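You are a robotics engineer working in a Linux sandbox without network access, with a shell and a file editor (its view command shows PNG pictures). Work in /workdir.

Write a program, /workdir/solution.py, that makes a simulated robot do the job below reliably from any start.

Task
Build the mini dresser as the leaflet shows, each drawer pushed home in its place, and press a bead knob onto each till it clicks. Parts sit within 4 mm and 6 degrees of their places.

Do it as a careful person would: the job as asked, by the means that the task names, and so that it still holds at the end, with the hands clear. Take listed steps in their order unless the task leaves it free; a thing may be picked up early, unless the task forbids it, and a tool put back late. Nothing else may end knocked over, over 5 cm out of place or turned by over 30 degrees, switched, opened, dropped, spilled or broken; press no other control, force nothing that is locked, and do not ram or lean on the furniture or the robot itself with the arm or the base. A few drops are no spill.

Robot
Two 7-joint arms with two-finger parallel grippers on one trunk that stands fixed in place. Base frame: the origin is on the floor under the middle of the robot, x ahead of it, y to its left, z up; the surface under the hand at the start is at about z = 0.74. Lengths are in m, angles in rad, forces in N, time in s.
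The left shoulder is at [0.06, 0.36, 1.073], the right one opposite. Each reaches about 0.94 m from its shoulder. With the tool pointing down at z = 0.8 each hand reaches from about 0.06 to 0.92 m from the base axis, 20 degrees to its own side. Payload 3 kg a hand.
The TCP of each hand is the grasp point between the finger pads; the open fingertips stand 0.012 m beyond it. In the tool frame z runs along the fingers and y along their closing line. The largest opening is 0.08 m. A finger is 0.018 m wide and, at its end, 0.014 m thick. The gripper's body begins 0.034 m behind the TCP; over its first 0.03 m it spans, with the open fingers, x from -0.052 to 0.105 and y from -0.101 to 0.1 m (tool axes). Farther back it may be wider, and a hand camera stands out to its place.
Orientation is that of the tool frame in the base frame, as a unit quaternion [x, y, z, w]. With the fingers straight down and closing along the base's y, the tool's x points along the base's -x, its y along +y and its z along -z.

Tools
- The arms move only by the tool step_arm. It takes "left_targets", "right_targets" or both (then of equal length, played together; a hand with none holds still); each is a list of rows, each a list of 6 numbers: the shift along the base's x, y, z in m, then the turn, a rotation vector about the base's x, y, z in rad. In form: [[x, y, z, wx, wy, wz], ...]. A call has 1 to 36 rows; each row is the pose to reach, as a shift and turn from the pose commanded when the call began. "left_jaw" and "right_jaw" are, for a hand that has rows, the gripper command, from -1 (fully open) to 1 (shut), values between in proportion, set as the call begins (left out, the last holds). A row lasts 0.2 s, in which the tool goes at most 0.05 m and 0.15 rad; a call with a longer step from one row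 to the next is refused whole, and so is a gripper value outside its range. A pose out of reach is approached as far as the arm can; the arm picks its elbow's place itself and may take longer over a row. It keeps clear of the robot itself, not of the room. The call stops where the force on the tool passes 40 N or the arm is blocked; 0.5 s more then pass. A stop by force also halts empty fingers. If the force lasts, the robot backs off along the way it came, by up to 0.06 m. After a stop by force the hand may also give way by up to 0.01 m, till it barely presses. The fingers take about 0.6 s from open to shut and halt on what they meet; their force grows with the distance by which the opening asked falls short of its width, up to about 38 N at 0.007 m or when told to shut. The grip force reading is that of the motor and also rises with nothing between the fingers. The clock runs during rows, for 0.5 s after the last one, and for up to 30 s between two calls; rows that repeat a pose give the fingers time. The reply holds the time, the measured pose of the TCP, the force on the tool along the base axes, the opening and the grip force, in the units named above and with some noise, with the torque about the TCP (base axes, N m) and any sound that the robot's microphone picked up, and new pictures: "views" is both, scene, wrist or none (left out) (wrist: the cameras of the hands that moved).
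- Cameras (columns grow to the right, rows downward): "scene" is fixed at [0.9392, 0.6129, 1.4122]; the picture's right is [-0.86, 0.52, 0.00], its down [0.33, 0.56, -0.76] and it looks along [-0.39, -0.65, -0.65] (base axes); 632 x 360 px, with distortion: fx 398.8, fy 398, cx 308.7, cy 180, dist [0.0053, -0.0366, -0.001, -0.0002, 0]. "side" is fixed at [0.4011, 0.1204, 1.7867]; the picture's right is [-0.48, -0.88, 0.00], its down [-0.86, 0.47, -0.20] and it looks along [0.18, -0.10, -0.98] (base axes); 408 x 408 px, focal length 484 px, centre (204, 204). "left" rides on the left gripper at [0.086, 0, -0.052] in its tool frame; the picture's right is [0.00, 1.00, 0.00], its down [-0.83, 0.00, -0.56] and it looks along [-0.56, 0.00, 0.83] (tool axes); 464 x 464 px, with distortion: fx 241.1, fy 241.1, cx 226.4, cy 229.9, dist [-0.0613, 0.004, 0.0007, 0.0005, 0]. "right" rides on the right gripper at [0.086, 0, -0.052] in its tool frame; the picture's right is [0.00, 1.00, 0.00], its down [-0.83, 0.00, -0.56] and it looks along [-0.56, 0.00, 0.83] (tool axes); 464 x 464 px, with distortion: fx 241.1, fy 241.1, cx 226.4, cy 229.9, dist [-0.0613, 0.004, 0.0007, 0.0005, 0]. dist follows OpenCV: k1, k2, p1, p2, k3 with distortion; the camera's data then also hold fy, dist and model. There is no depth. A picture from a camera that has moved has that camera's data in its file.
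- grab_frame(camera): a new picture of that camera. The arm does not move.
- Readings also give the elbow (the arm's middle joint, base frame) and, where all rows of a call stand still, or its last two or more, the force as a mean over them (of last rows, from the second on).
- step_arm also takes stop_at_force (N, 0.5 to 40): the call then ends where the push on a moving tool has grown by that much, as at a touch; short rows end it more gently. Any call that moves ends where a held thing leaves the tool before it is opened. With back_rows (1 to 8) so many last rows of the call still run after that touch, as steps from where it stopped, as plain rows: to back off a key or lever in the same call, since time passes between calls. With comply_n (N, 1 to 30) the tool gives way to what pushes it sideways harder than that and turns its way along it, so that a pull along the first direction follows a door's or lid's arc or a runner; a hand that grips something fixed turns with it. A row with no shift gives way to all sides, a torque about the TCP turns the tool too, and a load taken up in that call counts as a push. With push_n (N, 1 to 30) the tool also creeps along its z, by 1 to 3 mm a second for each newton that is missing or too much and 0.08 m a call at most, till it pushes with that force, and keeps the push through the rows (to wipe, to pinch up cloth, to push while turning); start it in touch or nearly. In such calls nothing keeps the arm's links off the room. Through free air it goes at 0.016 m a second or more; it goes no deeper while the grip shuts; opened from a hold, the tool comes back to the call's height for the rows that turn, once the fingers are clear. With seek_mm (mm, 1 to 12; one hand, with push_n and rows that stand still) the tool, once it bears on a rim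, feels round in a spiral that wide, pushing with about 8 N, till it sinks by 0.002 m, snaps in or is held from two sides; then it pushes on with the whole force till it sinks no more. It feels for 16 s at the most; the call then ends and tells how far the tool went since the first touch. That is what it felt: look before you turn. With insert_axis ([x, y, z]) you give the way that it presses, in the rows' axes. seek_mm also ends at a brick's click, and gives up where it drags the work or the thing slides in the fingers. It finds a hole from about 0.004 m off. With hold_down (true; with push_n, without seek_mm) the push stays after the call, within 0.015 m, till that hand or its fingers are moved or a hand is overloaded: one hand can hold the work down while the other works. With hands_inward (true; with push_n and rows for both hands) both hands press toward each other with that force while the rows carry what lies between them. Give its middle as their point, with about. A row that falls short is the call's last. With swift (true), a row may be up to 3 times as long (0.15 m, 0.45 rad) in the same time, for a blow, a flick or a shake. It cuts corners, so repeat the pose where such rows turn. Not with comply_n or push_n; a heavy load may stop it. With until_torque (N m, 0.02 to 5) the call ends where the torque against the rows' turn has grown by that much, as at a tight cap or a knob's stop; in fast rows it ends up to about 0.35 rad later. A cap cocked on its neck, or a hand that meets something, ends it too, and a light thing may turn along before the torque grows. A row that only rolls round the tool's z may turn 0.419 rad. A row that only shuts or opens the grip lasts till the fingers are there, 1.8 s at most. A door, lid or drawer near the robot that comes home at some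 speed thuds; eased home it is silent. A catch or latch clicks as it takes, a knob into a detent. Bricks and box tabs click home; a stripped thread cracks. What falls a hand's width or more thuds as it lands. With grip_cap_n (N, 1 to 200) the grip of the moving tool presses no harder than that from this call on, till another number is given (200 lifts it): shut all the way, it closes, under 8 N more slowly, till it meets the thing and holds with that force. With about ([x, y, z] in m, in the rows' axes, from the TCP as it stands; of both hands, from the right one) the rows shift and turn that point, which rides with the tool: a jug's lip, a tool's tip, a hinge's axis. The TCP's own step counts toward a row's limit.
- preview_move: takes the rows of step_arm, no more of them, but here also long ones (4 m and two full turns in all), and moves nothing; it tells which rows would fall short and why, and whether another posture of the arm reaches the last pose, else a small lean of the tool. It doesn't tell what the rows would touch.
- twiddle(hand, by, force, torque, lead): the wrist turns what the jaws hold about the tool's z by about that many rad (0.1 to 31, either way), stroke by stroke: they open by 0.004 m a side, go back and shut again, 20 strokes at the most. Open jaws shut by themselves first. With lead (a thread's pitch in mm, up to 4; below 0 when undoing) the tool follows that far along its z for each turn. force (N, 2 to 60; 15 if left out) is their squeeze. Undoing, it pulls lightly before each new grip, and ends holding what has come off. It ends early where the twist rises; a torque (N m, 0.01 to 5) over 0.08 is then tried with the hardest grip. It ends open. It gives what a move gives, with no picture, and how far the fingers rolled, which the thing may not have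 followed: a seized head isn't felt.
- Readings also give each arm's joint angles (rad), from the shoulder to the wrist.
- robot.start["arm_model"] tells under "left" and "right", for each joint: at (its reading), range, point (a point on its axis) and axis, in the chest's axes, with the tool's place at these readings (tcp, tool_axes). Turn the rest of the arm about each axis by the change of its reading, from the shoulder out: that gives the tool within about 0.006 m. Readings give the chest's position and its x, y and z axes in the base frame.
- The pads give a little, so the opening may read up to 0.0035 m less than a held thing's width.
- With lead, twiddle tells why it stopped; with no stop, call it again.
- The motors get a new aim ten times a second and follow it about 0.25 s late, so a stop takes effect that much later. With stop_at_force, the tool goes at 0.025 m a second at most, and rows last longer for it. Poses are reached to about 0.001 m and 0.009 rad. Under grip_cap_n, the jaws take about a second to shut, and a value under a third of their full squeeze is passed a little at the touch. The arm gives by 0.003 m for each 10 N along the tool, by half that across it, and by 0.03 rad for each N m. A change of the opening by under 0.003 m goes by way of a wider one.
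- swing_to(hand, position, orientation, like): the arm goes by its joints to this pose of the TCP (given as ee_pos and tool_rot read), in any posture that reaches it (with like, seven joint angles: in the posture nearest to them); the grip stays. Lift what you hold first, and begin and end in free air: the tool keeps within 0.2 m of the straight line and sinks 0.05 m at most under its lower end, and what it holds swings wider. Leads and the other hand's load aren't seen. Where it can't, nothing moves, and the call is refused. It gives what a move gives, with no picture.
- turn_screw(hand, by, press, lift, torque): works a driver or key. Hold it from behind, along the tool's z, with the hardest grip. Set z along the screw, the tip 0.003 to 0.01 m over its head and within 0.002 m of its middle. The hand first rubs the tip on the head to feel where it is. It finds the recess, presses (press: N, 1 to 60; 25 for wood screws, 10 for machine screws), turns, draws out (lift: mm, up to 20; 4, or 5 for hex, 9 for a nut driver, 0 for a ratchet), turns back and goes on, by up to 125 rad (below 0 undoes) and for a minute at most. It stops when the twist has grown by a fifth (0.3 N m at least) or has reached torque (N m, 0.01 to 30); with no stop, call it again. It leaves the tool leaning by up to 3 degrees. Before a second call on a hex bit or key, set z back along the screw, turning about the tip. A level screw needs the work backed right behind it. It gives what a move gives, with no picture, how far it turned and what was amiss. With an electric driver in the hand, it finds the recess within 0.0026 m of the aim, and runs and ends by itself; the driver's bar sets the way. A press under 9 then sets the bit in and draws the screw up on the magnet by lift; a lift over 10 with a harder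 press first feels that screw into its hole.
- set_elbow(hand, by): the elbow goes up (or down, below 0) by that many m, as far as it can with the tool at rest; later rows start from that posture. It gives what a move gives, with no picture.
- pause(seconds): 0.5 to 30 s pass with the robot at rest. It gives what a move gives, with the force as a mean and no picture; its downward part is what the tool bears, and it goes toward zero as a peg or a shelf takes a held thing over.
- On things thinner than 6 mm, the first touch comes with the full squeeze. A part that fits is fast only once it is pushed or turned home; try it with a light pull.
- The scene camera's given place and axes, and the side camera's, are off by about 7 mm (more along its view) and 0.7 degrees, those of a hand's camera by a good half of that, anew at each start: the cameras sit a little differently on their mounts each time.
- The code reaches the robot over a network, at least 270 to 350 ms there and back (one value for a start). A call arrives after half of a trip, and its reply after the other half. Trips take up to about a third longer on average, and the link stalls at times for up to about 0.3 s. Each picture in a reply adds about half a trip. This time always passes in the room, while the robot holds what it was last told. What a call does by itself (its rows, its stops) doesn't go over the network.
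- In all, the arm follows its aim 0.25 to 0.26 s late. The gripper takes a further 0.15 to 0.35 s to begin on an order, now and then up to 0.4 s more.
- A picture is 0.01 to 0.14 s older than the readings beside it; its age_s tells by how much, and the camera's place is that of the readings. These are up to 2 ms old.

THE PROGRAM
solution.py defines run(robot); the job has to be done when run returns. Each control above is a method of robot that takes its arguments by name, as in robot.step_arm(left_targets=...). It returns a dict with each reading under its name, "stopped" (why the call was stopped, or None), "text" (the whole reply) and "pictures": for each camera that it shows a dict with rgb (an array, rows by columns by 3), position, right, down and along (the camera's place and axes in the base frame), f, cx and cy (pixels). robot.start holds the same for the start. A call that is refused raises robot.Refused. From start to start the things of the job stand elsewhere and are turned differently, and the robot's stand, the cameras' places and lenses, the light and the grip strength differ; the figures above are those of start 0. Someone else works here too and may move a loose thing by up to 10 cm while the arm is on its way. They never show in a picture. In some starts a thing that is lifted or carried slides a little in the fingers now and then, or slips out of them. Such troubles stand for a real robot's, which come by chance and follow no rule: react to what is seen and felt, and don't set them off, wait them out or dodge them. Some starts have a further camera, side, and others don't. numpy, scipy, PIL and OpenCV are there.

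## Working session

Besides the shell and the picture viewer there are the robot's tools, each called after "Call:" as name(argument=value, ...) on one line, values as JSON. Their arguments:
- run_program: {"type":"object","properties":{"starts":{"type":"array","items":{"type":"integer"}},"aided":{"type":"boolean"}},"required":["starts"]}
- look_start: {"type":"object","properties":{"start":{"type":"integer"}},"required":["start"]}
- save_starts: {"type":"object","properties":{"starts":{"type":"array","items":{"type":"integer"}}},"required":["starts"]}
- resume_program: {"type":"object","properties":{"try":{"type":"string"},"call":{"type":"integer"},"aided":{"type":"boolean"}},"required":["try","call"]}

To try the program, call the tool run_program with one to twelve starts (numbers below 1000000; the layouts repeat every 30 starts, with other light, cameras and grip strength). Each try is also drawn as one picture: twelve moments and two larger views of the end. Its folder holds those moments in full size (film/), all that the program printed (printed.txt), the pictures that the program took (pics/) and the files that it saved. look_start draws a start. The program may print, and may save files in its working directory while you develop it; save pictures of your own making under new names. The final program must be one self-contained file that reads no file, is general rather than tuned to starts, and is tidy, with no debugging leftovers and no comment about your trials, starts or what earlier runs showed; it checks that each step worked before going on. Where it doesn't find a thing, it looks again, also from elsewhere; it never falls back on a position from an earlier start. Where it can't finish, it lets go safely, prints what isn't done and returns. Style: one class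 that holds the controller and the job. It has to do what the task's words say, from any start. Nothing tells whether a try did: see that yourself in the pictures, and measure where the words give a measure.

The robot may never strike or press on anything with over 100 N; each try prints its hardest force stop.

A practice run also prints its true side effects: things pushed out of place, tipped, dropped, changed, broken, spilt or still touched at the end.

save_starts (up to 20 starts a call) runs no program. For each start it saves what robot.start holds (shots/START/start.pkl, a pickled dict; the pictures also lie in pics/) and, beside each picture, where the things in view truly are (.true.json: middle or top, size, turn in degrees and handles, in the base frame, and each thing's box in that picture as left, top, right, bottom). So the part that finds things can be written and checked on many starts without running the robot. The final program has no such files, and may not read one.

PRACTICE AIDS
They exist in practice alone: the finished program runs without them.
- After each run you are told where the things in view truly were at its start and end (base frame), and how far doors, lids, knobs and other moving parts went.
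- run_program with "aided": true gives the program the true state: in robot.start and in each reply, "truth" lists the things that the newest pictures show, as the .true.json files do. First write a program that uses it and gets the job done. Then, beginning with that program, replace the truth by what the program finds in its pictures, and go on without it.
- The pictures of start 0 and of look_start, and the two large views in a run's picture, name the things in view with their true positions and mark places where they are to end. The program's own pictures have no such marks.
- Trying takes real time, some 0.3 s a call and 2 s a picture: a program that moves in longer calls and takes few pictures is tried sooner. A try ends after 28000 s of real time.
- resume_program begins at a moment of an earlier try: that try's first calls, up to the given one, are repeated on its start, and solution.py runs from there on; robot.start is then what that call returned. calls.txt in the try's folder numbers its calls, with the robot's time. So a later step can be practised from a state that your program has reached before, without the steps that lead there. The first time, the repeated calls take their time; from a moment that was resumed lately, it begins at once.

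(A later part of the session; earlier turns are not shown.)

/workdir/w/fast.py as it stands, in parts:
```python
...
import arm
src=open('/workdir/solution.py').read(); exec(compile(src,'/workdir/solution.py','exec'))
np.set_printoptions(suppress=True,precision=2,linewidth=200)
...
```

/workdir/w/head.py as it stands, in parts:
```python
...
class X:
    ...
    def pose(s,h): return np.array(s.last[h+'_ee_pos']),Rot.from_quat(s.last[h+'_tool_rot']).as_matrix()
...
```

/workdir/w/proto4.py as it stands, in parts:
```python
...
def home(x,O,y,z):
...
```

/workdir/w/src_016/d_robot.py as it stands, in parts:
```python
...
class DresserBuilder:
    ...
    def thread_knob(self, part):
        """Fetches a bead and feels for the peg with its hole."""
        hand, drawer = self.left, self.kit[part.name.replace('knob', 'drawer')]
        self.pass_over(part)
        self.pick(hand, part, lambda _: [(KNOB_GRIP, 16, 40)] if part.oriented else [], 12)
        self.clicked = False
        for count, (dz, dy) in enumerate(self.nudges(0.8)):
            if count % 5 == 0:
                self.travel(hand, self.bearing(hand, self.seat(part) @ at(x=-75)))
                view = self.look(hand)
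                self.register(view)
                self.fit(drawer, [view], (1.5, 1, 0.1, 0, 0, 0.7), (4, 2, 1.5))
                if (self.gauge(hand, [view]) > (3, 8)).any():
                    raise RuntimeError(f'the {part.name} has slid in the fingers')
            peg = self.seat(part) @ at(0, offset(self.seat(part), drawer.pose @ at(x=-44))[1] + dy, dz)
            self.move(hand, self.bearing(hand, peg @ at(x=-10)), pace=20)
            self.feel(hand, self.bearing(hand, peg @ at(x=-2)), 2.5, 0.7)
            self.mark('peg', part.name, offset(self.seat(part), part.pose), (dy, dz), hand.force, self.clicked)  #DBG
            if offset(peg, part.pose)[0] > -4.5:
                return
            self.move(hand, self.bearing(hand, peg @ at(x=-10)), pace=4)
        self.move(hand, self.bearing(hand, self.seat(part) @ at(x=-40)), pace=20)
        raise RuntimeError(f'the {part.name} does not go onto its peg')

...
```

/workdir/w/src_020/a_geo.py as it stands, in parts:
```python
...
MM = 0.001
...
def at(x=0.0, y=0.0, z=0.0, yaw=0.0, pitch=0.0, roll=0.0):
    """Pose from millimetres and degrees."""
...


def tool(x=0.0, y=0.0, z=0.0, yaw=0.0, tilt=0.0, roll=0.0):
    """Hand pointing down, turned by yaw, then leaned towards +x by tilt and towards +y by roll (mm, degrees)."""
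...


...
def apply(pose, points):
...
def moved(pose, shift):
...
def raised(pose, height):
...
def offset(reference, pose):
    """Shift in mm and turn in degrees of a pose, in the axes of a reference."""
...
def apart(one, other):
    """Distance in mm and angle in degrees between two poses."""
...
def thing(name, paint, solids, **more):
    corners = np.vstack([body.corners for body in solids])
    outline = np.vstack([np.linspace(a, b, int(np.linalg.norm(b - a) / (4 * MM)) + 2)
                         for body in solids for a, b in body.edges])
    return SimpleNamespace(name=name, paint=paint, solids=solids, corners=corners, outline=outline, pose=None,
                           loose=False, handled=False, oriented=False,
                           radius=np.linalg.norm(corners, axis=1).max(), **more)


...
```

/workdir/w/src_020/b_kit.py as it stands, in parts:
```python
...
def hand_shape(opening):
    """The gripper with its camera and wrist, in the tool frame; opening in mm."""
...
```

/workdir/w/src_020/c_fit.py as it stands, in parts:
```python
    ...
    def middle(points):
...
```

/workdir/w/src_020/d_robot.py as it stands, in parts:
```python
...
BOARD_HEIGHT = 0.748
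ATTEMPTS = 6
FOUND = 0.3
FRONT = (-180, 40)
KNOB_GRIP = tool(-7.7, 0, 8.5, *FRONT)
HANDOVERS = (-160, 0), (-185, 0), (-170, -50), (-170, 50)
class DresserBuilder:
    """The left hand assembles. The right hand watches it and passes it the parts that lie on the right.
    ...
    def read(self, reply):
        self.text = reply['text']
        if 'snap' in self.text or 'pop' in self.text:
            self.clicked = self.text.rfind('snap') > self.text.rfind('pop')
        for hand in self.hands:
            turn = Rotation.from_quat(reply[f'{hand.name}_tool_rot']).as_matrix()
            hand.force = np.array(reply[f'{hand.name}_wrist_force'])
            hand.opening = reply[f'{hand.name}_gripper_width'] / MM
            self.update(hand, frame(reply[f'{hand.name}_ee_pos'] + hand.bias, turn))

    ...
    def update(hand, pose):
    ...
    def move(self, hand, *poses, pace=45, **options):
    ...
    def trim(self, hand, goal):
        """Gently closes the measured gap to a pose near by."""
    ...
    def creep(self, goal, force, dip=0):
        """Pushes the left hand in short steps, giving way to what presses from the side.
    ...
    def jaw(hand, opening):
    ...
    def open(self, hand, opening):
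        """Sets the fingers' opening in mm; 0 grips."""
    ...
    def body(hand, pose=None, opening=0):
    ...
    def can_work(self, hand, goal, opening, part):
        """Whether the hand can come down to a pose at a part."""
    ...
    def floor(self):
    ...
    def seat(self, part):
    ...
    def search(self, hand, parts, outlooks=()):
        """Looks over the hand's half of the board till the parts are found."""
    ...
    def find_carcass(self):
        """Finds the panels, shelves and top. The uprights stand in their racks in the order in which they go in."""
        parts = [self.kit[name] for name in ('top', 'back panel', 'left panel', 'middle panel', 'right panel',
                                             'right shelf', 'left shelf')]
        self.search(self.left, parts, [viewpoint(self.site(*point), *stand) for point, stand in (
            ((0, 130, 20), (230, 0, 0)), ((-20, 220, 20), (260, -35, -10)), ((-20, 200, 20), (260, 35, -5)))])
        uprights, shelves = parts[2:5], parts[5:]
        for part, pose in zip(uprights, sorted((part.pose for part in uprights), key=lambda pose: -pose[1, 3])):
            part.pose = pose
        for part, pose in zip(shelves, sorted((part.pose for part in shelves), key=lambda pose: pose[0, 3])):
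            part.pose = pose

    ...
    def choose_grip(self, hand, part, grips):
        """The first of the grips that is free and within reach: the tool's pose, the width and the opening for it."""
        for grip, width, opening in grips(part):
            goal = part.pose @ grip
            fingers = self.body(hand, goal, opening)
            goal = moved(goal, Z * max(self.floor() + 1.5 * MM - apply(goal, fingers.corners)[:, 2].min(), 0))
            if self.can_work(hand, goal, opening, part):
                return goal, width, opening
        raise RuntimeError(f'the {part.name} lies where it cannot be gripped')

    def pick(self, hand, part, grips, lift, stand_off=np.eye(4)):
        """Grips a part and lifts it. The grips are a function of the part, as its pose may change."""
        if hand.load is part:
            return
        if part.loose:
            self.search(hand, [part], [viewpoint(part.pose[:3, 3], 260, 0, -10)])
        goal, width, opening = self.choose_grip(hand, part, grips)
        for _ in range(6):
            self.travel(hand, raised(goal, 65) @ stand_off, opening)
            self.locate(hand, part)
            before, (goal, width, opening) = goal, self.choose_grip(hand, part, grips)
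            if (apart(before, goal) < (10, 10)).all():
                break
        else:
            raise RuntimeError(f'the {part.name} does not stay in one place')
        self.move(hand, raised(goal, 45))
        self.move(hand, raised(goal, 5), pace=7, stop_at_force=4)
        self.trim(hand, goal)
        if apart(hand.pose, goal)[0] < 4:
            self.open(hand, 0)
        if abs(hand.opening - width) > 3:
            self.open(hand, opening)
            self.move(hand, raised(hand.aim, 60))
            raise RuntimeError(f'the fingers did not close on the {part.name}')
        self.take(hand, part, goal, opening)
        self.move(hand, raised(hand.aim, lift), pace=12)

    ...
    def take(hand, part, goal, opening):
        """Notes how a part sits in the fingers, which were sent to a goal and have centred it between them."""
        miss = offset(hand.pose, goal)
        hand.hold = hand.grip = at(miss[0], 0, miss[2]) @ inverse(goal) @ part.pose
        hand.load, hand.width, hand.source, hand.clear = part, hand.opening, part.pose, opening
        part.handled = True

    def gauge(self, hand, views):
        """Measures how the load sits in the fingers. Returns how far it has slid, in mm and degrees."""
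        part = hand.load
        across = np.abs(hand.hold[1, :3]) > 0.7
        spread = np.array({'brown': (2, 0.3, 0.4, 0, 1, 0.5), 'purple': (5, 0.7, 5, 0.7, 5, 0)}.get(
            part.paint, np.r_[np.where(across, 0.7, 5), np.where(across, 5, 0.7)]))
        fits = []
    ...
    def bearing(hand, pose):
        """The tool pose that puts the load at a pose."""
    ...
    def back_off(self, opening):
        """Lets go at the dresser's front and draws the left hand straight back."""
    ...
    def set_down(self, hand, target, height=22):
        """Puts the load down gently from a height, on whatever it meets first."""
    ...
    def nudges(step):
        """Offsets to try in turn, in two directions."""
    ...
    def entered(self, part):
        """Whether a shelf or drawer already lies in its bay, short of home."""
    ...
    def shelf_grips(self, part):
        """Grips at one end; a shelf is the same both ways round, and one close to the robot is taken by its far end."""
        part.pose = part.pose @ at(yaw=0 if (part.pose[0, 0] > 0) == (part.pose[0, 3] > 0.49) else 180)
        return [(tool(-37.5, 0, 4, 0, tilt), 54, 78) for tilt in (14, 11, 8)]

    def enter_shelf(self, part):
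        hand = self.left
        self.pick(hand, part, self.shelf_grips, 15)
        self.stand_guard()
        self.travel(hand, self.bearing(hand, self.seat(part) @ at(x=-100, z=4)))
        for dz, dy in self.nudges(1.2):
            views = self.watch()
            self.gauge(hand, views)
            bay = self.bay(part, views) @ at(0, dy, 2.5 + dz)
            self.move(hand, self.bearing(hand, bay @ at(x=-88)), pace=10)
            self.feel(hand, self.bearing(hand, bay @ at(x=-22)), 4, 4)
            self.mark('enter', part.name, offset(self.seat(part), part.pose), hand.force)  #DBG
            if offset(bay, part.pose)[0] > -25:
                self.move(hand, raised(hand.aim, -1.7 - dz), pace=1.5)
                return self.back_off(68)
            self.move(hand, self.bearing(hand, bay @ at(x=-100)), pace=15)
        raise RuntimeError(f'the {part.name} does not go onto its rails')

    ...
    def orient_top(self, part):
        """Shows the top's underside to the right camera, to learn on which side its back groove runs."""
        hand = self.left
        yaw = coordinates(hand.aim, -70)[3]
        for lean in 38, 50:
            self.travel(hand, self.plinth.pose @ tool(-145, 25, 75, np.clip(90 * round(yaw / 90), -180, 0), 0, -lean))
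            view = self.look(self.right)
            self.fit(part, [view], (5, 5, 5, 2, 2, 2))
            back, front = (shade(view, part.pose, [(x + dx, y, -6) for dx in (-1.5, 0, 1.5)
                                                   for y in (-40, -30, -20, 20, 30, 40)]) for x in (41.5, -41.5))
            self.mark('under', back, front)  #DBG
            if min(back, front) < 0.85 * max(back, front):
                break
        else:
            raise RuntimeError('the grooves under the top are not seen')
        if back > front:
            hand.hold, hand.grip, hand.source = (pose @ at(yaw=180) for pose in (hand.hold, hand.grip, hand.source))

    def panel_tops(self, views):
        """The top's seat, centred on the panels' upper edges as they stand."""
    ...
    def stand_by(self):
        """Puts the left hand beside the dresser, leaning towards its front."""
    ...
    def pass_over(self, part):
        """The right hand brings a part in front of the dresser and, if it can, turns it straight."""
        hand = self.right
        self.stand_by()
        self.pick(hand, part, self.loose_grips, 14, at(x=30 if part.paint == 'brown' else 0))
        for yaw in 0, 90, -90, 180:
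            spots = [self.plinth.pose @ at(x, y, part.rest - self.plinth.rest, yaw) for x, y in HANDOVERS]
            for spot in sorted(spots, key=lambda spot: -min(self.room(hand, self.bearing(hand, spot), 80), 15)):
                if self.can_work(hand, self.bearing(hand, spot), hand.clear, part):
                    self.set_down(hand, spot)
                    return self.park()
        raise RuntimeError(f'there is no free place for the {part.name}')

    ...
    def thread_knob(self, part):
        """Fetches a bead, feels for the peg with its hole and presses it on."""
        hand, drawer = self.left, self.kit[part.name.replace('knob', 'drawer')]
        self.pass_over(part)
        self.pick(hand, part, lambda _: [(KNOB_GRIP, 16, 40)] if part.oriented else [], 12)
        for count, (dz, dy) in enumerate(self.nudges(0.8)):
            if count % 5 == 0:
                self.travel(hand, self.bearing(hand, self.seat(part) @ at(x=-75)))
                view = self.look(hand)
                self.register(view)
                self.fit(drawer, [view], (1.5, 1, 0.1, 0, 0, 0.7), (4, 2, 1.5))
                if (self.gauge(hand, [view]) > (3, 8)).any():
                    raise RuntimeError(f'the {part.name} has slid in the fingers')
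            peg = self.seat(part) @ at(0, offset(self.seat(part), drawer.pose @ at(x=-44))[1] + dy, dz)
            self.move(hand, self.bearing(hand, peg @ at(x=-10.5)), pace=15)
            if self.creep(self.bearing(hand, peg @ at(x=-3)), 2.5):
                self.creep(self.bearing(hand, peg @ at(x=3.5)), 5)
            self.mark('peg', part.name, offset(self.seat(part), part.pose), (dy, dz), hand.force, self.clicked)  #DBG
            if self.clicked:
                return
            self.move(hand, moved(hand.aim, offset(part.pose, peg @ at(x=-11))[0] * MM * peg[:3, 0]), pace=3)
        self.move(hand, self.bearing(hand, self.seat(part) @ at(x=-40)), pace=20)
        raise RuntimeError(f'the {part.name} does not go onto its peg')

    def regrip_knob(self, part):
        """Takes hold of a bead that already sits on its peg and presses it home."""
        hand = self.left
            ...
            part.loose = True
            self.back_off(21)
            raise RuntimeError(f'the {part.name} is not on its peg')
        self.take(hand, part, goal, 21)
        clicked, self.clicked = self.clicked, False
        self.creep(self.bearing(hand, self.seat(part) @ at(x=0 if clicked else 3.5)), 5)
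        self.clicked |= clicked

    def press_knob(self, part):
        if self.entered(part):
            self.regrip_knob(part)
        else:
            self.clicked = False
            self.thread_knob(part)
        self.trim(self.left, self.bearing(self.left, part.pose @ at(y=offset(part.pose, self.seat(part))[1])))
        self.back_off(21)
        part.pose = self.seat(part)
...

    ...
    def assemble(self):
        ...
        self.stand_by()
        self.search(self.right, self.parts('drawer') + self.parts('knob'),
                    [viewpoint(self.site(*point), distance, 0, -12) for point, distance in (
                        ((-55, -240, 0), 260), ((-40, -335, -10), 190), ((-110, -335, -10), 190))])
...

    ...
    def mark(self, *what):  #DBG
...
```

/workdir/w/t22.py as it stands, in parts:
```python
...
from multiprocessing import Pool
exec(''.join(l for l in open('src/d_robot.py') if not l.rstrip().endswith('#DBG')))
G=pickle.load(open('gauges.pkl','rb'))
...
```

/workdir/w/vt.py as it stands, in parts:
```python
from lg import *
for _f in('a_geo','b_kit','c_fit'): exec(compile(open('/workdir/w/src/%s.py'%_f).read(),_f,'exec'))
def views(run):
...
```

```bash
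cd /workdir/w && python - <<'EOF'
p='src/d_robot.py'; s=open(p).read()
def rep(a,b):
    global s
    assert s.count(a)==1,(s.count(a),a); s=s.replace(a,b)
rep('ATTEMPTS = 6','ATTEMPTS = 8')
rep('KNOB_GRIP = tool(-7.7, 0, 8.5, *FRONT)','KNOB_GRIP = tool(-7.7, 0, 9.2, *FRONT)')
rep('''        """The first of the grips that is free and within reach: the tool's pose, the width and the opening for it."""
        for grip, width, opening in grips(part):
            goal = part.pose @ grip
            fingers = self.body(hand, goal, opening)
            goal = moved(goal, Z * max(self.floor() + 1.5 * MM - apply(goal, fingers.corners)[:, 2].min(), 0))
            if self.can_work(hand, goal, opening, part):
                return goal, width, opening
''','''        """The first grip that is free and within reach, those that failed last: tool pose, width and opening."""
        options = []
        for grip, width, opening in grips(part):
            goal = part.pose @ grip
            lowest = apply(goal, hand_shape(opening).corners)[:, 2].min()
            options.append((raised(goal, max((self.floor() - lowest) / MM + 1.5, 0)), width, opening))
        options.sort(key=lambda option: sum(apart(option[0], miss)[0] < 6 for miss in part.misses))
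        for goal, width, opening in options:
            if self.can_work(hand, goal, opening, part):
                return goal, width, opening
''')
rep('''        if apart(hand.pose, goal)[0] < 4:
            self.open(hand, 0)
        if abs(hand.opening - width) > 3:
''','''        if apart(hand.pose, goal)[0] < 7:
            self.open(hand, 0)
        if abs(hand.opening - width) > 3:
            part.misses.append(goal)
''')
rep('''        part.handled = True

''','''        part.handled = True

    def turn_model(self, hand):
        """Takes the load to be the other way round."""
        hand.hold, hand.grip, hand.source = (pose @ at(yaw=180) for pose in (hand.hold, hand.grip, hand.source))
        self.update(hand, hand.pose)

''')
rep('''            hand.hold, hand.grip, hand.source = (pose @ at(yaw=180) for pose in (hand.hold, hand.grip, hand.source))

    def panel_tops''','''            self.turn_model(hand)

    def panel_tops''')
rep('''            part.pose = pose

    # ------------------------------------------------------------ handling''','''            part.pose = part.stand = pose

    # ------------------------------------------------------------ handling''')
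rep('''        """Grips at one end; a shelf is the same both ways round, and one close to the robot is taken by its far end."""
        part.pose = part.pose @ at(yaw=0 if (part.pose[0, 0] > 0) == (part.pose[0, 3] > 0.49) else 180)
        return [(tool(-37.5, 0, 4, 0, tilt), 54, 78) for tilt in (14, 11, 8)]
''','''        """Grips at an end, the far one first if the shelf is close to the robot; else grips near its middle."""
        yaws = (0, 180) if (part.pose[0, 0] > 0) == (part.pose[0, 3] > 0.49) else (180, 0)
        return [(at(yaw=yaw) @ tool(x, 0, 4, 0, tilt), 54, 66)
                for x, tilts in ((-37.5, (14, 11, 8)), (0, (0, 15)), (-20, (0, 15))) for yaw in yaws for tilt in tilts]
''')
rep('''        self.pick(hand, part, self.shelf_grips, 15)
''','''        self.pick(hand, part, self.shelf_grips, 15)
        if offset(part.pose, hand.pose @ at(x=50))[0] > offset(part.pose, hand.pose)[0]:
            self.turn_model(hand)
        if offset(part.pose, hand.pose)[0] > -28:
            self.set_down(hand, part.stand @ at(yaw=0 if part.stand[0, 0] * part.pose[0, 0] > 0 else 180))
            raise RuntimeError(f'the {part.name} had to be laid down for a better grip')
''')
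rep('''            if self.creep(self.bearing(hand, peg @ at(x=-3)), 2.5):
                self.creep(self.bearing(hand, peg @ at(x=3.5)), 5)
            self.mark('peg', part.name, offset(self.seat(part), part.pose), (dy, dz), hand.force, self.clicked)  #DBG
            if self.clicked:
                return
''','''            if self.creep(self.bearing(hand, peg @ at(x=-3)), 2.5):
                return
            self.mark('peg', part.name, offset(self.seat(part), part.pose), (dy, dz), hand.force, self.clicked)  #DBG
''')
rep('''"""Fetches a bead, feels for the peg with its hole and presses it on."""''','''"""Fetches a bead and feels for the peg with its hole."""''')
rep('''        """Takes hold of a bead that already sits on its peg and presses it home."""''','''        """Takes hold of a bead that already sits on its peg, and pushes it and the drawer back to their places."""''')
rep('''        self.creep(self.bearing(hand, self.seat(part) @ at(x=0 if clicked else 3.5)), 5)
        self.clicked |= clicked

    def press_knob(self, part):
        if self.entered(part):''','''        self.creep(self.bearing(hand, self.seat(part)), 5)
        self.clicked |= clicked

    def press_knob(self, part):
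        """Presses a bead onto its peg, a little harder each time, till it clicks."""
        hand = self.left
        if self.entered(part):''')
rep('''        self.trim(self.left, self.bearing(self.left, part.pose @ at(y=offset(part.pose, self.seat(part))[1])))
''','''        peg = self.seat(part) @ at(0, *offset(self.seat(part), part.pose)[1:3])
        for force, (dz, dy) in zip((5, 7, 7, 9, 9, 11), self.nudges(0.6)):
            self.creep(self.bearing(hand, peg @ at(8, dy, dz)), force)
            self.mark('peg', part.name, offset(self.seat(part), part.pose), (dy, dz), hand.force, self.clicked)  #DBG
            if self.clicked:
                break
            self.move(hand, moved(hand.aim, -2 * MM * peg[:3, 0]), pace=2)
        self.trim(hand, self.bearing(hand, part.pose @ at(y=offset(part.pose, self.seat(part))[1])))
''')
open(p,'w').write(s)
p='src/a_geo.py'; s=open(p).read()
rep('loose=False, handled=False, oriented=False,','loose=False, handled=False, oriented=False, misses=[],')
open(p,'w').write(s)
EOF
python - <<'EOF'
import sys; sys.path.insert(0,'/workdir/w')
from vt import *
print(tool(-37.5,0,4,0,14).round(2))
EOF
```

```text
[[-0.97  0.    0.24 -0.04]
 [ 0.    1.    0.    0.  ]
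 [-0.24  0.   -0.97  0.  ]
 [ 0.    0.    0.    1.  ]]
```

```bash
cd /workdir/w && python - <<'EOF'
p='src/d_robot.py'; s=open(p).read()
def rep(a,b):
    global s
    assert s.count(a)==1,(s.count(a),a); s=s.replace(a,b)
rep('''        if offset(part.pose, hand.pose @ at(x=50))[0] > offset(part.pose, hand.pose)[0]:
''','''        if hand.hold[0, 0] > 0:
''')
rep('''peg @ at(x=-3)), 2.5):
                return
''','''peg @ at(x=-3)), 2.5):
                return peg
''')
rep('''"""Fetches a bead and feels for the peg with its hole."""''','''"""Fetches a bead and feels for the peg with its hole. Returns the bead's place on the peg."""''')
rep('''            self.regrip_knob(part)
        else:
            self.clicked = False
            self.thread_knob(part)
        peg = self.seat(part) @ at(0, *offset(self.seat(part), part.pose)[1:3])
''','''            self.regrip_knob(part)
            peg = self.seat(part)
        else:
            self.clicked = False
            peg = self.thread_knob(part)
''')
open(p,'w').write(s)
EOF
cat > faults.py <<'EOF'


# ---- development only: deliberate drops, to exercise the recoveries ----
_RATES = %s
_play = DresserBuilder.play
def _faulty(self, hand, path, **options):
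    if not hasattr(self, '_rng'):
        self._rng = np.random.default_rng(int(abs(self.robot.start['left_ee_pos'][0] * 1e4 + self.robot.start['right_ee_pos'][1] * 1e7))); self._drops = {}
    part = hand.load
    if part is not None and len(path) >= 6 and apart(path[0], path[-1])[0] > 60 and not self._drops.get((part.name, hand.name)):
        rate = _RATES.get(part.name.split()[-1], 0)
        if self._rng.random() < rate:
            self._drops[part.name, hand.name] = 1
            k = int(self._rng.integers(1, len(path) - 2))
            if _play(self, hand, path[:k], **options): return True
            self.mark('inject', part.name, offset(self.plinth.pose, part.pose))
            hand.load = None
            _play(self, hand, path[k:k + 4], **self.jaw(hand, min(hand.opening + 6, 80)))
            _play(self, hand, [hand.aim] * 2, **self.jaw(hand, 0))
            hand.load = part
            return _play(self, hand, [hand.aim])
    return _play(self, hand, path, **options)
DresserBuilder.play = _faulty
EOF
cat > build.py <<'EOF'
import sys,re
src=''.join(open('/workdir/w/src/%s.py'%f).read() for f in('a_geo','b_kit','c_fit','d_robot'))
def rep(a,b):
    global src
    assert src.count(a)==1,a; src=src.replace(a,b)
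if 'final' in sys.argv:
    src='\n'.join(l for l in src.split('\n') if not l.endswith('#DBG')); src=re.sub(r'\n{4,}','\n\n\n',src)
else: src+=open('/workdir/w/rec.py').read()
if 'carcass' in sys.argv: rep('''        self.stand_by()\n        self.search(self.right''','''        return\n        self.search(self.right''')
if 'hard' in sys.argv:
    rep('''            self.creep(self.bearing(hand, peg @ at(8, dy, dz)), force)\n''','''            self.deaf = 'blue' in part.name\n            self.creep(self.bearing(hand, peg @ at(8, dy, dz)), force)\n''')
    rep('''        if 'snap' in self.text or''','''        if getattr(self, 'deaf', 0): pass\n        elif 'snap' in self.text or''')
    rep('''        self.back_off(21)\n        part.pose = self.seat(part)\n''','''        self.back_off(21)\n        self.clicked |= self.deaf; self.deaf = False\n        part.pose = self.seat(part)\n''')
for a in sys.argv[1:]:
    if a.startswith('{'): src+=open('/workdir/w/faults.py').read()%a
compile(src,'solution.py','exec'); open('/workdir/solution.py','w').write(src); print(src.count('\n'),'lines')
EOF
python build.py && timeout 280 python fast.py 0 5 9 | grep -v '^   [lrw]'; python build.py hard "{'shelf':0.9,'top':0.4,'drawer':0.4,'knob':0.25}"
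```

```text
1368 lines
== 0 ((685, -5), (-175, -28, -176))
The dresser is built.
  calls 440 rows 2246 pics 82 swings 0
== 5 ((535, 95), (-150, 164, 87))
The dresser is built.
  calls 442 rows 2269 pics 82 swings 0
== 9 ((585, -5), (-151, 57, -96))
The dresser is built.
  calls 442 rows 2262 pics 82 swings 0
1394 lines
```

Call:
run_program(starts=[210,212,213,216,218,219])

```text
start 210: the program ran to its end; ended at 460 s after 238 calls; force stops 0; side effects: none; picture: runs/022_start210/film.png
truly, at the start (base frame, m): side panel middle [0.71, 0.232, 0.805], turned 0.0 degrees; middle panel middle [0.71, 0.185, 0.805], turned 0.0 degrees; side panel middle [0.71, 0.138, 0.805], turned -180.0 degrees; wide panel middle [0.62, 0.185, 0.805], turned -90.0 degrees; card shelf middle [0.7, 0.33, 0.759], turned -90.0 degrees; card shelf middle [0.575, 0.33, 0.759], turned -90.0 degrees; dresser top middle [0.51, -0.033, 0.761], turned -176.0 degrees; card drawer middle [0.568, -0.25, 0.769], turned -90.0 degrees; card drawer middle [0.693, -0.16, 0.769], turned -90.0 degrees; card drawer middle [0.568, -0.16, 0.769], turned -90.0 degrees; card drawer middle [0.693, -0.25, 0.769], turned -90.0 degrees; bead knob middle [0.712, -0.34, 0.756], turned -90.0 degrees; bead knob middle [0.652, -0.34, 0.756], turned -90.0 degrees; bead knob middle [0.592, -0.34, 0.756], turned -90.0 degrees; bead knob middle [0.532, -0.34, 0.756], turned -90.0 degrees; mini dresser board middle [0.615, -0.005, 0.75], turned -90.0 degrees
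truly, at the end (base frame, m): side panel middle [0.68, 0.053, 0.809], turned 0.0 degrees; middle panel middle [0.681, -0.005, 0.809], turned 0.0 degrees; side panel middle [0.681, -0.063, 0.809], turned -180.0 degrees; wide panel middle [0.727, -0.005, 0.809], turned -90.0 degrees; card shelf middle [0.7, 0.33, 0.759], turned -90.0 degrees; card shelf middle [0.588, 0.295, 0.757], turned -102.0 degrees; dresser top middle [0.51, -0.033, 0.761], turned -176.0 degrees; card drawer middle [0.568, -0.25, 0.769], turned -90.0 degrees; card drawer middle [0.693, -0.16, 0.769], turned -90.0 degrees; card drawer middle [0.568, -0.16, 0.769], turned -90.0 degrees; card drawer middle [0.693, -0.25, 0.769], turned -90.0 degrees; bead knob middle [0.712, -0.34, 0.756], turned -90.0 degrees; bead knob middle [0.652, -0.34, 0.756], turned -90.0 degrees; bead knob middle [0.592, -0.34, 0.756], turned -90.0 degrees; bead knob middle [0.532, -0.34, 0.756], turned -90.0 degrees; mini dresser board middle [0.615, -0.005, 0.75], turned -90.0 degrees
right shelf: the right shelf slipped out of the fingers
right shelf: the fingers did not close on the right shelf
right shelf: the fingers did not close on the right shelf
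right shelf: the fingers did not close on the right shelf
right shelf: the fingers did not close on the right shelf
right shelf: the fingers did not close on the right shelf
right shelf: the fingers did not close on the right shelf
right shelf: the fingers did not close on the right shelf
Not done: right shelf, left shelf, top, pink drawer, teal drawer, orange drawer, blue drawer, pink knob, teal knob, orange knob, blue knob

start 212: the program ran to its end; ended at 1486 s after 864 calls; force stops 0; side effects: none; picture: runs/022_start212/film.png
truly, at the start (base frame, m): side panel middle [0.56, 0.282, 0.805], turned 0.0 degrees; middle panel middle [0.56, 0.235, 0.805], turned 0.0 degrees; side panel middle [0.56, 0.188, 0.805], turned -180.0 degrees; wide panel middle [0.47, 0.235, 0.805], turned -90.0 degrees; card shelf middle [0.55, 0.38, 0.759], turned -90.0 degrees; card shelf middle [0.425, 0.38, 0.759], turned -90.0 degrees; dresser top middle [0.338, 0.125, 0.761], turned 87.0 degrees; card drawer middle [0.418, -0.2, 0.769], turned -90.0 degrees; card drawer middle [0.543, -0.11, 0.769], turned -90.0 degrees; card drawer middle [0.418, -0.11, 0.769], turned -90.0 degrees; card drawer middle [0.543, -0.2, 0.769], turned -90.0 degrees; bead knob middle [0.562, -0.29, 0.756], turned -90.0 degrees; bead knob middle [0.502, -0.29, 0.756], turned -90.0 degrees; bead knob middle [0.442, -0.29, 0.756], turned -90.0 degrees; bead knob middle [0.382, -0.29, 0.756], turned -90.0 degrees; grooved plinth middle [0.535, 0.045, 0.757], turned -90.0 degrees
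truly, at the end (base frame, m): side panel middle [0.531, 0.103, 0.809], turned 0.0 degrees; middle panel middle [0.531, 0.045, 0.809], turned 0.0 degrees; side panel middle [0.532, -0.013, 0.809], turned -180.0 degrees; wide panel middle [0.579, 0.045, 0.809], turned -90.0 degrees; card shelf middle [0.532, 0.076, 0.812], turned -90.0 degrees; card shelf middle [0.533, 0.015, 0.813], turned 90.0 degrees; dresser top middle [0.537, 0.045, 0.872], turned -90.0 degrees; card drawer middle [0.53, 0.076, 0.787], turned -90.0 degrees; card drawer middle [0.53, 0.014, 0.787], turned -90.0 degrees; card drawer middle [0.529, 0.076, 0.836], turned -90.0 degrees; card drawer middle [0.531, 0.015, 0.836], turned -90.0 degrees; bead knob middle [0.482, 0.076, 0.836], turned -90.0 degrees; bead knob middle [0.483, 0.076, 0.787], turned -90.0 degrees; bead knob middle [0.483, 0.014, 0.787], turned -90.0 degrees; bead knob middle [0.484, 0.016, 0.836], turned -90.0 degrees; mini dresser board middle [0.466, 0.045, 0.75], turned -90.0 degrees
right shelf: the right shelf slipped out of the fingers
left shelf: the left shelf slipped out of the fingers
left shelf: the fingers did not close on the left shelf
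top: the top slipped out of the fingers
teal knob: the teal knob slipped out of the fingers
teal knob: the teal knob lies where it cannot be gripped
blue knob: the blue knob slipped out of the fingers
blue knob: the blue knob slipped out of the fingers
The dresser is built.

start 213: the program ran to its end; ended at 2523 s after 1465 calls; force stops 0; side effects: none; picture: runs/022_start213/film.png
truly, at the start (base frame, m): side panel middle [0.76, 0.282, 0.805], turned 0.0 degrees; middle panel middle [0.76, 0.235, 0.805], turned 0.0 degrees; side panel middle [0.76, 0.188, 0.805], turned -180.0 degrees; wide panel middle [0.67, 0.235, 0.805], turned -90.0 degrees; card shelf middle [0.75, 0.38, 0.759], turned -90.0 degrees; card shelf middle [0.625, 0.38, 0.759], turned -90.0 degrees; dresser top middle [0.572, 0.071, 0.761], turned -27.0 degrees; card drawer middle [0.618, -0.2, 0.769], turned -90.0 degrees; card drawer middle [0.743, -0.11, 0.769], turned -90.0 degrees; card drawer middle [0.618, -0.11, 0.769], turned -90.0 degrees; card drawer middle [0.743, -0.2, 0.769], turned -90.0 degrees; bead knob middle [0.762, -0.29, 0.756], turned -90.0 degrees; bead knob middle [0.702, -0.29, 0.756], turned -90.0 degrees; bead knob middle [0.642, -0.29, 0.756], turned -90.0 degrees; bead knob middle [0.582, -0.29, 0.756], turned -90.0 degrees; mini dresser board middle [0.665, 0.045, 0.75], turned -90.0 degrees
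truly, at the end (base frame, m): side panel middle [0.731, 0.102, 0.809], turned 0.0 degrees; middle panel middle [0.731, 0.044, 0.809], turned 0.0 degrees; side panel middle [0.731, -0.014, 0.809], turned -180.0 degrees; wide panel middle [0.778, 0.045, 0.809], turned -90.0 degrees; card shelf middle [0.733, 0.074, 0.812], turned -90.0 degrees; card shelf middle [0.731, 0.014, 0.812], turned -90.0 degrees; dresser top middle [0.737, 0.045, 0.872], turned -90.0 degrees; card drawer middle [0.728, 0.075, 0.787], turned -89.0 degrees; card drawer middle [0.556, 0.128, 0.769], turned -81.0 degrees; card drawer middle [0.73, 0.074, 0.836], turned -90.0 degrees; card drawer middle [0.576, 0.044, 0.769], turned -90.0 degrees; bead knob middle [0.762, -0.291, 0.756], turned -90.0 degrees; bead knob middle [0.566, -0.007, 0.756], turned -90.0 degrees; bead knob middle [0.646, -0.298, 0.756], turned -84.0 degrees; bead knob middle [0.582, -0.291, 0.756], turned -90.0 degrees; mini dresser board middle [0.665, 0.044, 0.75], turned -90.0 degrees
the teal drawer
teal drawer: there is no free place for the teal drawer
teal drawer: there is no free place for the teal drawer
blue drawer: the blue drawer lies where it cannot be gripped
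blue drawer: the blue drawer lies where it cannot be gripped
blue drawer: the blue drawer lies where it cannot be gripped
blue drawer: the blue drawer lies where it cannot be gripped
blue drawer: the blue drawer lies where it cannot be gripped
blue drawer: the blue drawer lies where it cannot be gripped
blue drawer: the blue drawer lies where it cannot be gripped
blue drawer: the blue drawer lies where it cannot be gripped
pink knob: the pink knob slipped out of the fingers
pink knob: the pink knob lies where it cannot be gripped
pink knob: the pink knob lies where it cannot be gripped
pink knob: the pink knob lies where it cannot be gripped
pink knob: the pink knob lies where it cannot be gripped
pink knob: the pink knob lies where it cannot be gripped
pink knob: the pink knob lies where it cannot be gripped
pink knob: the pink knob lies where it cannot be gripped
orange knob: there is no free place for the orange knob
orange knob: there is no free place for the orange knob
orange knob: there is no free place for the orange knob
orange knob: there is no free place for the orange knob
orange knob: there is no free place for the orange knob
orange knob: there is no free place for the orange knob
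orange knob: there is no free place for the orange knob
orange knob: there is no free place for the orange knob
pink knob: the pink knob lies where it cannot be gripped
pink knob: the pink knob lies where it cannot be gripped
pink knob: the pink knob lies where it cannot be gripped
pink knob: the pink knob lies where it cannot be gripped
pink knob: the pink knob lies where it cannot be gripped
pink knob: the pink knob lies where it cannot be gripped
pink knob: the pink knob lies where it cannot be gripped
pink knob: the pink knob lies where it cannot be gripped
orange knob: there is no free place for the orange knob
orange knob: there is no free place for the orange knob
orange knob: there is no free place for the orange knob
orange knob: there is no free place for the orange knob
orange knob: there is no free place for the orange knob
orange knob: there is no free place for the orange knob
orange knob: there is no free place for the orange knob
orange knob: there is no free place for the orange knob
Not done: teal drawer, blue drawer, pink knob, teal knob, orange knob, blue knob

start 216: the program ran to its end; ended at 2772 s after 1544 calls; force stops 0; side effects: none; picture: runs/022_start216/film.png
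truly, at the start (base frame, m): side panel middle [0.66, 0.332, 0.805], turned 0.0 degrees; middle panel middle [0.66, 0.285, 0.805], turned 0.0 degrees; side panel middle [0.66, 0.238, 0.805], turned -180.0 degrees; wide panel middle [0.57, 0.285, 0.805], turned -90.0 degrees; card shelf middle [0.65, 0.43, 0.759], turned -90.0 degrees; card shelf middle [0.525, 0.43, 0.759], turned -90.0 degrees; dresser top middle [0.424, 0.262, 0.761], turned 91.0 degrees; card drawer middle [0.518, -0.15, 0.769], turned -90.0 degrees; card drawer middle [0.643, -0.06, 0.769], turned -90.0 degrees; card drawer middle [0.518, -0.06, 0.769], turned -90.0 degrees; card drawer middle [0.643, -0.15, 0.769], turned -90.0 degrees; bead knob middle [0.662, -0.24, 0.756], turned -90.0 degrees; bead knob middle [0.602, -0.24, 0.756], turned -90.0 degrees; bead knob middle [0.542, -0.24, 0.756], turned -90.0 degrees; bead knob middle [0.482, -0.24, 0.756], turned -90.0 degrees; mini dresser board middle [0.565, 0.095, 0.75], turned -90.0 degrees
truly, at the end (base frame, m): side panel middle [0.631, 0.153, 0.809], turned 0.0 degrees; middle panel middle [0.63, 0.095, 0.809], turned 0.0 degrees; side panel middle [0.63, 0.038, 0.809], turned 180.0 degrees; wide panel middle [0.677, 0.096, 0.809], turned -90.0 degrees; card shelf middle [0.633, 0.126, 0.812], turned -90.0 degrees; card shelf middle [0.632, 0.066, 0.812], turned -90.0 degrees; dresser top middle [0.635, 0.095, 0.872], turned -90.0 degrees; card drawer middle [0.629, 0.126, 0.787], turned -90.0 degrees; card drawer middle [0.448, 0.172, 0.769], turned -70.0 degrees; card drawer middle [0.628, 0.126, 0.836], turned -90.0 degrees; card drawer middle [0.474, 0.096, 0.769], turned -90.0 degrees; bead knob middle [0.662, -0.24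, 0.756], turned -90.0 degrees; bead knob middle [0.602, -0.24, 0.756], turned -90.0 degrees; bead knob middle [0.541, -0.239, 0.756], turned -90.0 degrees; bead knob middle [0.463, 0.046, 0.756], turned 0.0 degrees; mini dresser board middle [0.565, 0.095, 0.75], turned -90.0 degrees
eal drawer
teal drawer: there is no free place for the teal drawer
teal drawer: there is no free place for the teal drawer
blue drawer: the blue drawer lies where it cannot be gripped
blue drawer: the blue drawer lies where it cannot be gripped
blue drawer: the blue drawer lies where it cannot be gripped
blue drawer: the blue drawer lies where it cannot be gripped
blue drawer: the blue drawer lies where it cannot be gripped
blue drawer: the blue drawer lies where it cannot be gripped
blue drawer: the blue drawer lies where it cannot be gripped
blue drawer: the blue drawer lies where it cannot be gripped
pink knob: the pink knob lies where it cannot be gripped
pink knob: the pink knob lies where it cannot be gripped
pink knob: the pink knob lies where it cannot be gripped
pink knob: the pink knob lies where it cannot be gripped
pink knob: the pink knob lies where it cannot be gripped
pink knob: the pink knob lies where it cannot be gripped
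pink knob: the pink knob lies where it cannot be gripped
pink knob: the pink knob lies where it cannot be gripped
orange knob: there is no free place for the orange knob
orange knob: there is no free place for the orange knob
orange knob: there is no free place for the orange knob
orange knob: there is no free place for the orange knob
orange knob: there is no free place for the orange knob
orange knob: there is no free place for the orange knob
orange knob: there is no free place for the orange knob
orange knob: there is no free place for the orange knob
pink knob: the pink knob lies where it cannot be gripped
pink knob: the pink knob lies where it cannot be gripped
pink knob: the pink knob lies where it cannot be gripped
pink knob: the pink knob lies where it cannot be gripped
pink knob: the pink knob lies where it cannot be gripped
pink knob: the pink knob lies where it cannot be gripped
pink knob: the pink knob lies where it cannot be gripped
pink knob: the pink knob lies where it cannot be gripped
orange knob: there is no free place for the orange knob
orange knob: there is no free place for the orange knob
orange knob: there is no free place for the orange knob
orange knob: there is no free place for the orange knob
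orange knob: there is no free place for the orange knob
orange knob: there is no free place for the orange knob
orange knob: there is no free place for the orange knob
orange knob: there is no free place for the orange knob
Not done: teal drawer, blue drawer, pink knob, teal knob, orange knob, blue knob

start 218: the program ran to its end; ended at 1509 s after 901 calls; force stops 0; side effects: none; picture: runs/022_start218/film.png
truly, at the start (base frame, m): side panel middle [0.76, 0.332, 0.805], turned 0.0 degrees; middle panel middle [0.76, 0.285, 0.805], turned 0.0 degrees; side panel middle [0.76, 0.238, 0.805], turned -180.0 degrees; wide panel middle [0.67, 0.285, 0.805], turned -90.0 degrees; card shelf middle [0.75, 0.43, 0.759], turned -90.0 degrees; card shelf middle [0.625, 0.43, 0.759], turned -90.0 degrees; dresser top middle [0.584, 0.188, 0.761], turned -87.0 degrees; card drawer middle [0.618, -0.15, 0.769], turned -90.0 degrees; card drawer middle [0.743, -0.06, 0.769], turned -90.0 degrees; card drawer middle [0.618, -0.06, 0.769], turned -90.0 degrees; card drawer middle [0.743, -0.15, 0.769], turned -90.0 degrees; bead knob middle [0.761, -0.24, 0.756], turned -90.0 degrees; bead knob middle [0.701, -0.24, 0.756], turned -90.0 degrees; bead knob middle [0.641, -0.24, 0.756], turned -90.0 degrees; bead knob middle [0.581, -0.24, 0.756], turned -90.0 degrees; grooved plinth middle [0.735, 0.095, 0.757], turned -90.0 degrees
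truly, at the end (base frame, m): side panel middle [0.731, 0.152, 0.809], turned 0.0 degrees; middle panel middle [0.731, 0.095, 0.809], turned 0.0 degrees; side panel middle [0.731, 0.036, 0.809], turned -180.0 degrees; wide panel middle [0.779, 0.095, 0.809], turned -90.0 degrees; card shelf middle [0.733, 0.125, 0.812], turned -89.0 degrees; card shelf middle [0.733, 0.065, 0.812], turned -90.0 degrees; dresser top middle [0.737, 0.094, 0.872], turned -90.0 degrees; card drawer middle [0.73, 0.124, 0.787], turned -90.0 degrees; card drawer middle [0.73, 0.064, 0.787], turned -90.0 degrees; card drawer middle [0.729, 0.125, 0.836], turned -90.0 degrees; card drawer middle [0.731, 0.065, 0.836], turned -90.0 degrees; bead knob middle [0.683, 0.064, 0.787], turned -90.0 degrees; bead knob middle [0.684, 0.065, 0.836], turned -90.0 degrees; bead knob middle [0.683, 0.125, 0.836], turned -90.0 degrees; bead knob middle [0.683, 0.124, 0.787], turned -90.0 degrees; mini dresser board middle [0.666, 0.095, 0.75], turned -90.0 degrees
right shelf: the right shelf slipped out of the fingers
right shelf: the right shelf had to be laid down for a better grip
left shelf: the left shelf slipped out of the fingers
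top: the top slipped out of the fingers
pink drawer: the pink drawer slipped out of the fingers
pink drawer: the pink drawer has slid in the fingers
teal drawer: the teal drawer has slid in the fingers
blue drawer: the blue drawer is not where it was put
teal knob: the teal knob slipped out of the fingers
The dresser is built.

start 219: the program ran to its end; ended at 361 s after 185 calls; force stops 0; side effects: none; picture: runs/022_start219/film.png
truly, at the start (base frame, m): side panel middle [0.61, 0.232, 0.805], turned 0.0 degrees; middle panel middle [0.61, 0.185, 0.805], turned 0.0 degrees; side panel middle [0.61, 0.138, 0.805], turned -180.0 degrees; wide panel middle [0.52, 0.185, 0.805], turned -90.0 degrees; card shelf middle [0.6, 0.33, 0.759], turned -90.0 degrees; card shelf middle [0.475, 0.33, 0.759], turned -90.0 degrees; dresser top middle [0.434, 0.053, 0.761], turned -96.0 degrees; card drawer middle [0.468, -0.25, 0.769], turned -90.0 degrees; card drawer middle [0.593, -0.16, 0.769], turned -90.0 degrees; card drawer middle [0.468, -0.16, 0.769], turned -90.0 degrees; card drawer middle [0.593, -0.25, 0.769], turned -90.0 degrees; bead knob middle [0.612, -0.34, 0.756], turned -90.0 degrees; bead knob middle [0.552, -0.34, 0.756], turned -90.0 degrees; bead knob middle [0.492, -0.34, 0.756], turned -90.0 degrees; bead knob middle [0.432, -0.34, 0.756], turned -90.0 degrees; mini dresser leaflet middle [0.809, 0.063, 0.873], turned -86.0 degrees
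truly, at the end (base frame, m): side panel middle [0.579, 0.053, 0.809], turned 0.0 degrees; middle panel middle [0.58, -0.005, 0.809], turned 0.0 degrees; side panel middle [0.58, -0.063, 0.809], turned -180.0 degrees; wide panel middle [0.627, -0.005, 0.809], turned -90.0 degrees; card shelf middle [0.482, 0.064, 0.764], turned -92.0 degrees; card shelf middle [0.582, -0.035, 0.812], turned 90.0 degrees; dresser top middle [0.434, 0.053, 0.761], turned -96.0 degrees; card drawer middle [0.468, -0.25, 0.769], turned -90.0 degrees; card drawer middle [0.593, -0.16, 0.769], turned -90.0 degrees; card drawer middle [0.468, -0.16, 0.769], turned -90.0 degrees; card drawer middle [0.593, -0.25, 0.769], turned -90.0 degrees; bead knob middle [0.612, -0.34, 0.756], turned -90.0 degrees; bead knob middle [0.552, -0.34, 0.756], turned -90.0 degrees; bead knob middle [0.492, -0.34, 0.756], turned -90.0 degrees; bead knob middle [0.432, -0.34, 0.756], turned -90.0 degrees; mini dresser board middle [0.515, -0.005, 0.75], turned -90.0 degrees
right shelf: the right shelf slipped out of the fingers
left shelf: the left shelf slipped out of the fingers
left shelf: the left shelf lies where it cannot be gripped
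left shelf: the left shelf lies where it cannot be gripped
left shelf: the left shelf lies where it cannot be gripped
left shelf: the left shelf lies where it cannot be gripped
left shelf: the left shelf lies where it cannot be gripped
left shelf: the left shelf lies where it cannot be gripped
left shelf: the left shelf lies where it cannot be gripped
Not done: left shelf, top, pink drawer, teal drawer, orange drawer, blue drawer, pink knob, teal knob, orange knob, blue knob
```

```bash
cd /workdir/w; python build.py final; python lv.py 022_start210 'right shelf' -a | cut -c1-170 | grep -E 'inject|spot|TOUCH|setback|r2 ' | head -44; echo; python lv.py 022_start219 'left shelf' -f | cut -c1-200 | head -14; for s in 213 216; do echo == $s; python lv.py 022_start$s 'drawer|knob' | cut -c1-150 | grep -E 'inject|spot|setback|slid' | uniq | head -32; done
```

```text
1305 lines
  #142 285s l r2 [-148.4 335.3 -2.9 -0.4 14.4 0.1] F [0.4 0.5 -0.1] w53.7  
  #143 286s l r2 [-148.5 335.2 11.4 -0.4 14.4 0.1] F [0.5 0.9 -0.2] w53.7  
   inject right shelf [-111.1 329.1 10.2 0.2 -0.4 -0.4]
  #146 291s l r2 [-145.9 215.4 27.2 -0.3 14.0 0.2] F [-0.1 0.2 0.2] w0.1  
   setback right shelf the right shelf slipped out of the fingers
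   spot right shelf 0.83 v[40] at [-109.7 311.3 -4.3 -2.7 25.6 -176.4] 
  #159 310s l r2 [-147.4 311.0 10.0 1.0 13.7 17.6] F [0.3 0.0 -0.5] w0.0  
  #160 313s l r2 [-147.5 311.1 10.0 1.0 13.7 17.6] F [-0.3 -0.8 0.4] w65.8  
   setback right shelf the fingers did not close on the right shelf
  #171 334s l r2 [-71.0 312.1 11.4 -179.0 -13.5 17.1] F [0.6 -0.1 -0.2] w0.0  
  #172 336s l r2 [-71.0 312.1 11.4 -179.0 -13.5 17.1] F [-0.8 0.2 -0.4] w66.2  
   setback right shelf the fingers did not close on the right shelf
  #183 358s l r2 [-108.9 312.1 8.6 0.6 -0.5 17.2] F [0.2 -0.5 -0.1] w0.3  
  #184 359s l r2 [-108.9 312.1 8.6 0.6 -0.5 17.2] F [0.1 -0.2 0.3] w66.3  
   setback right shelf the fingers did not close on the right shelf
  #194 372s l r2 [-129.1 311.7 8.5 1.4 0.0 17.2] F [-0.3 0.2 0.5] w0.0  
  #195 374s l r2 [-129.1 311.7 8.5 1.4 0.0 17.2] F [0.7 0.2 0.5] w65.9  
  #196 375s l r2 [-130.7 311.6 69.1 1.3 0.2 17.2] F [0.0 0.0 -0.2] w65.9  
   setback right shelf the fingers did not close on the right shelf
  #206 394s l r2 [-89.2 311.5 8.6 -179.1 0.3 16.9] F [0.4 0.2 0.7] w0.0  
  #207 396s l r2 [-89.2 311.6 8.6 -179.1 0.3 16.9] F [0.4 0.2 0.0] w65.8  
   setback right shelf the fingers did not close on the right shelf
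  #217 416s l r1 [-146.9 311.8 10.1 0.9 14.2 18.1] F [-0.2 0.1 -0.8] w65.8 stopped in row 1 (left hand): TOUCH 
  #218 417s l r2 [-147.2 311.8 10.0 0.9 14.1 18.1] F [-0.3 -0.8 -0.4] w0.0  
  #219 419s l r2 [-147.4 311.4 10.6 0.9 14.2 17.8] F [-1.3 -0.2 3.4] w65.4  
   setback right shelf the fingers did not close on the right shelf
   spot right shelf 0.79 v[47] at [-104.6 298.3 -9.0 10.2 0.8 -9.6] 
  #234 453s l r2 [-142.5 304.0 6.1 -10.1 13.9 8.5] F [0.0 0.3 0.1] w0.0  
  #235 454s l r2 [-142.5 303.9 6.1 -10.1 13.9 8.5] F [0.0 0.3 0.0] w65.6  
   setback right shelf the fingers did not close on the right shelf

#166 step left shelf 0
   fit left shelf 0.85 v[42] at [14.2 335.2 -5.9 0.3 0.1 180.0] 
   inject left shelf [-104.1 119.7 49.2 -0.1 -0.1 -0.0]
   setback left shelf the left shelf slipped out of the fingers
#181 step left shelf 1
   spot left shelf 0.66 v[43] seat [-95.9 38.0 -48.8 2.5 7.7 -3.4] 
   setback left shelf the left shelf lies where it cannot be gripped
#183 step left shelf 2
   setback left shelf the left shelf lies where it cannot be gripped
#183 step left shelf 3
   setback left shelf the left shelf lies where it cannot be gripped
#183 step left shelf 4
   setback left shelf the left shelf lies where it cannot be gripped
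#183 step left shelf 5
== 213
   slid pink drawer [-0.2 0.1 -0.4 -0.3 -0.0 -0.3]
   inject teal drawer [-117.0 -153.6 79.7 0.1 0.4 0.4]
   setback teal drawer the teal drawer slipped out of the fingers
   setback teal drawer could not find the teal drawer
   spot orange drawer 0.48 v[111] at [-110.0 -154.9 3.5 -0.0 -0.0 -179.7] 
   spot orange drawer 0.61 v[112] at [-116.5 -155.9 2.9 0.0 0.0 0.1] 
   spot orange drawer 0.43 v[116] at [-117.5 -155.2 3.4 0.0 0.0 0.4] 
   slid orange drawer [-0.1 0.1 -0.0 -0.1 1.2 -0.1]
   setback blue drawer the fingers did not close on the blue drawer
   spot teal drawer 0.83 v[135] at [-176.0 78.5 2.4 0.0 0.0 1.4] 
   setback teal drawer there is no free place for the teal drawer
   setback blue drawer the blue drawer lies where it cannot be gripped
   inject pink knob [-152.7 -335.0 36.7 -0.1 -0.1 39.5]
   setback pink knob the pink knob slipped out of the fingers
   spot pink knob 0.75 v[153] at [-206.1 -364.9 -9.9 0.0 0.0 142.4] 
   setback pink knob the pink knob lies where it cannot be gripped
   setback orange knob there is no free place for the orange knob
   setback pink knob the pink knob lies where it cannot be gripped
   setback orange knob there is no free place for the orange knob
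== 216
   inject pink drawer [-161.0 -5.6 79.6 -0.1 -0.1 -0.1]
   spot pink drawer 0.65 v[64] at [-137.9 -89.8 3.5 0.0 0.0 23.0] 
   setback pink drawer the pink drawer lies where it cannot be gripped
   slid pink drawer [0.4 -0.1 0.2 -0.0 -0.6 0.0]
   inject pink drawer [-38.3 30.8 22.7 0.2 -0.0 -0.0]
   inject teal drawer [-161.9 -145.0 79.2 0.1 0.5 0.4]
   setback teal drawer the teal drawer slipped out of the fingers
   setback teal drawer could not find the teal drawer
   slid orange drawer [0.5 0.0 0.7 0.3 1.6 0.3]
   inject orange drawer [-55.9 29.5 72.9 -0.0 0.0 0.1]
   setback orange drawer the orange drawer is not seen in the fingers
   spot orange drawer 0.70 v[116] at [-173.8 0.9 2.7 0.0 0.0 -0.4] 
   slid orange drawer [0.1 0.1 0.3 -0.1 1.7 0.4]
   inject blue drawer [9.1 -245.2 23.6 0.1 0.8 0.3]
   setback blue drawer the blue drawer slipped out of the fingers
   spot blue drawer 0.73 v[122] at [-7.5 -245.2 2.6 0.0 0.0 0.2] 
   setback blue drawer the fingers did not close on the blue drawer
   spot teal drawer 0.76 v[136] at [-178.6 73.3 2.1 0.0 0.0 15.2] 
   setback teal drawer there is no free place for the teal drawer
   setback blue drawer the blue drawer lies where it cannot be gripped
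   setback pink knob the pink knob lies where it cannot be gripped
   spot pink knob 0.57 v[159] seat [-116.4 -77.6 -31.0 -0.0 -0.0 -93.1] 
   setback pink knob the pink knob lies where it cannot be gripped
   setback orange knob there is no free place for the orange knob
   setback pink knob the pink knob lies where it cannot be gripped
   setback orange knob there is no free place for the orange knob
```

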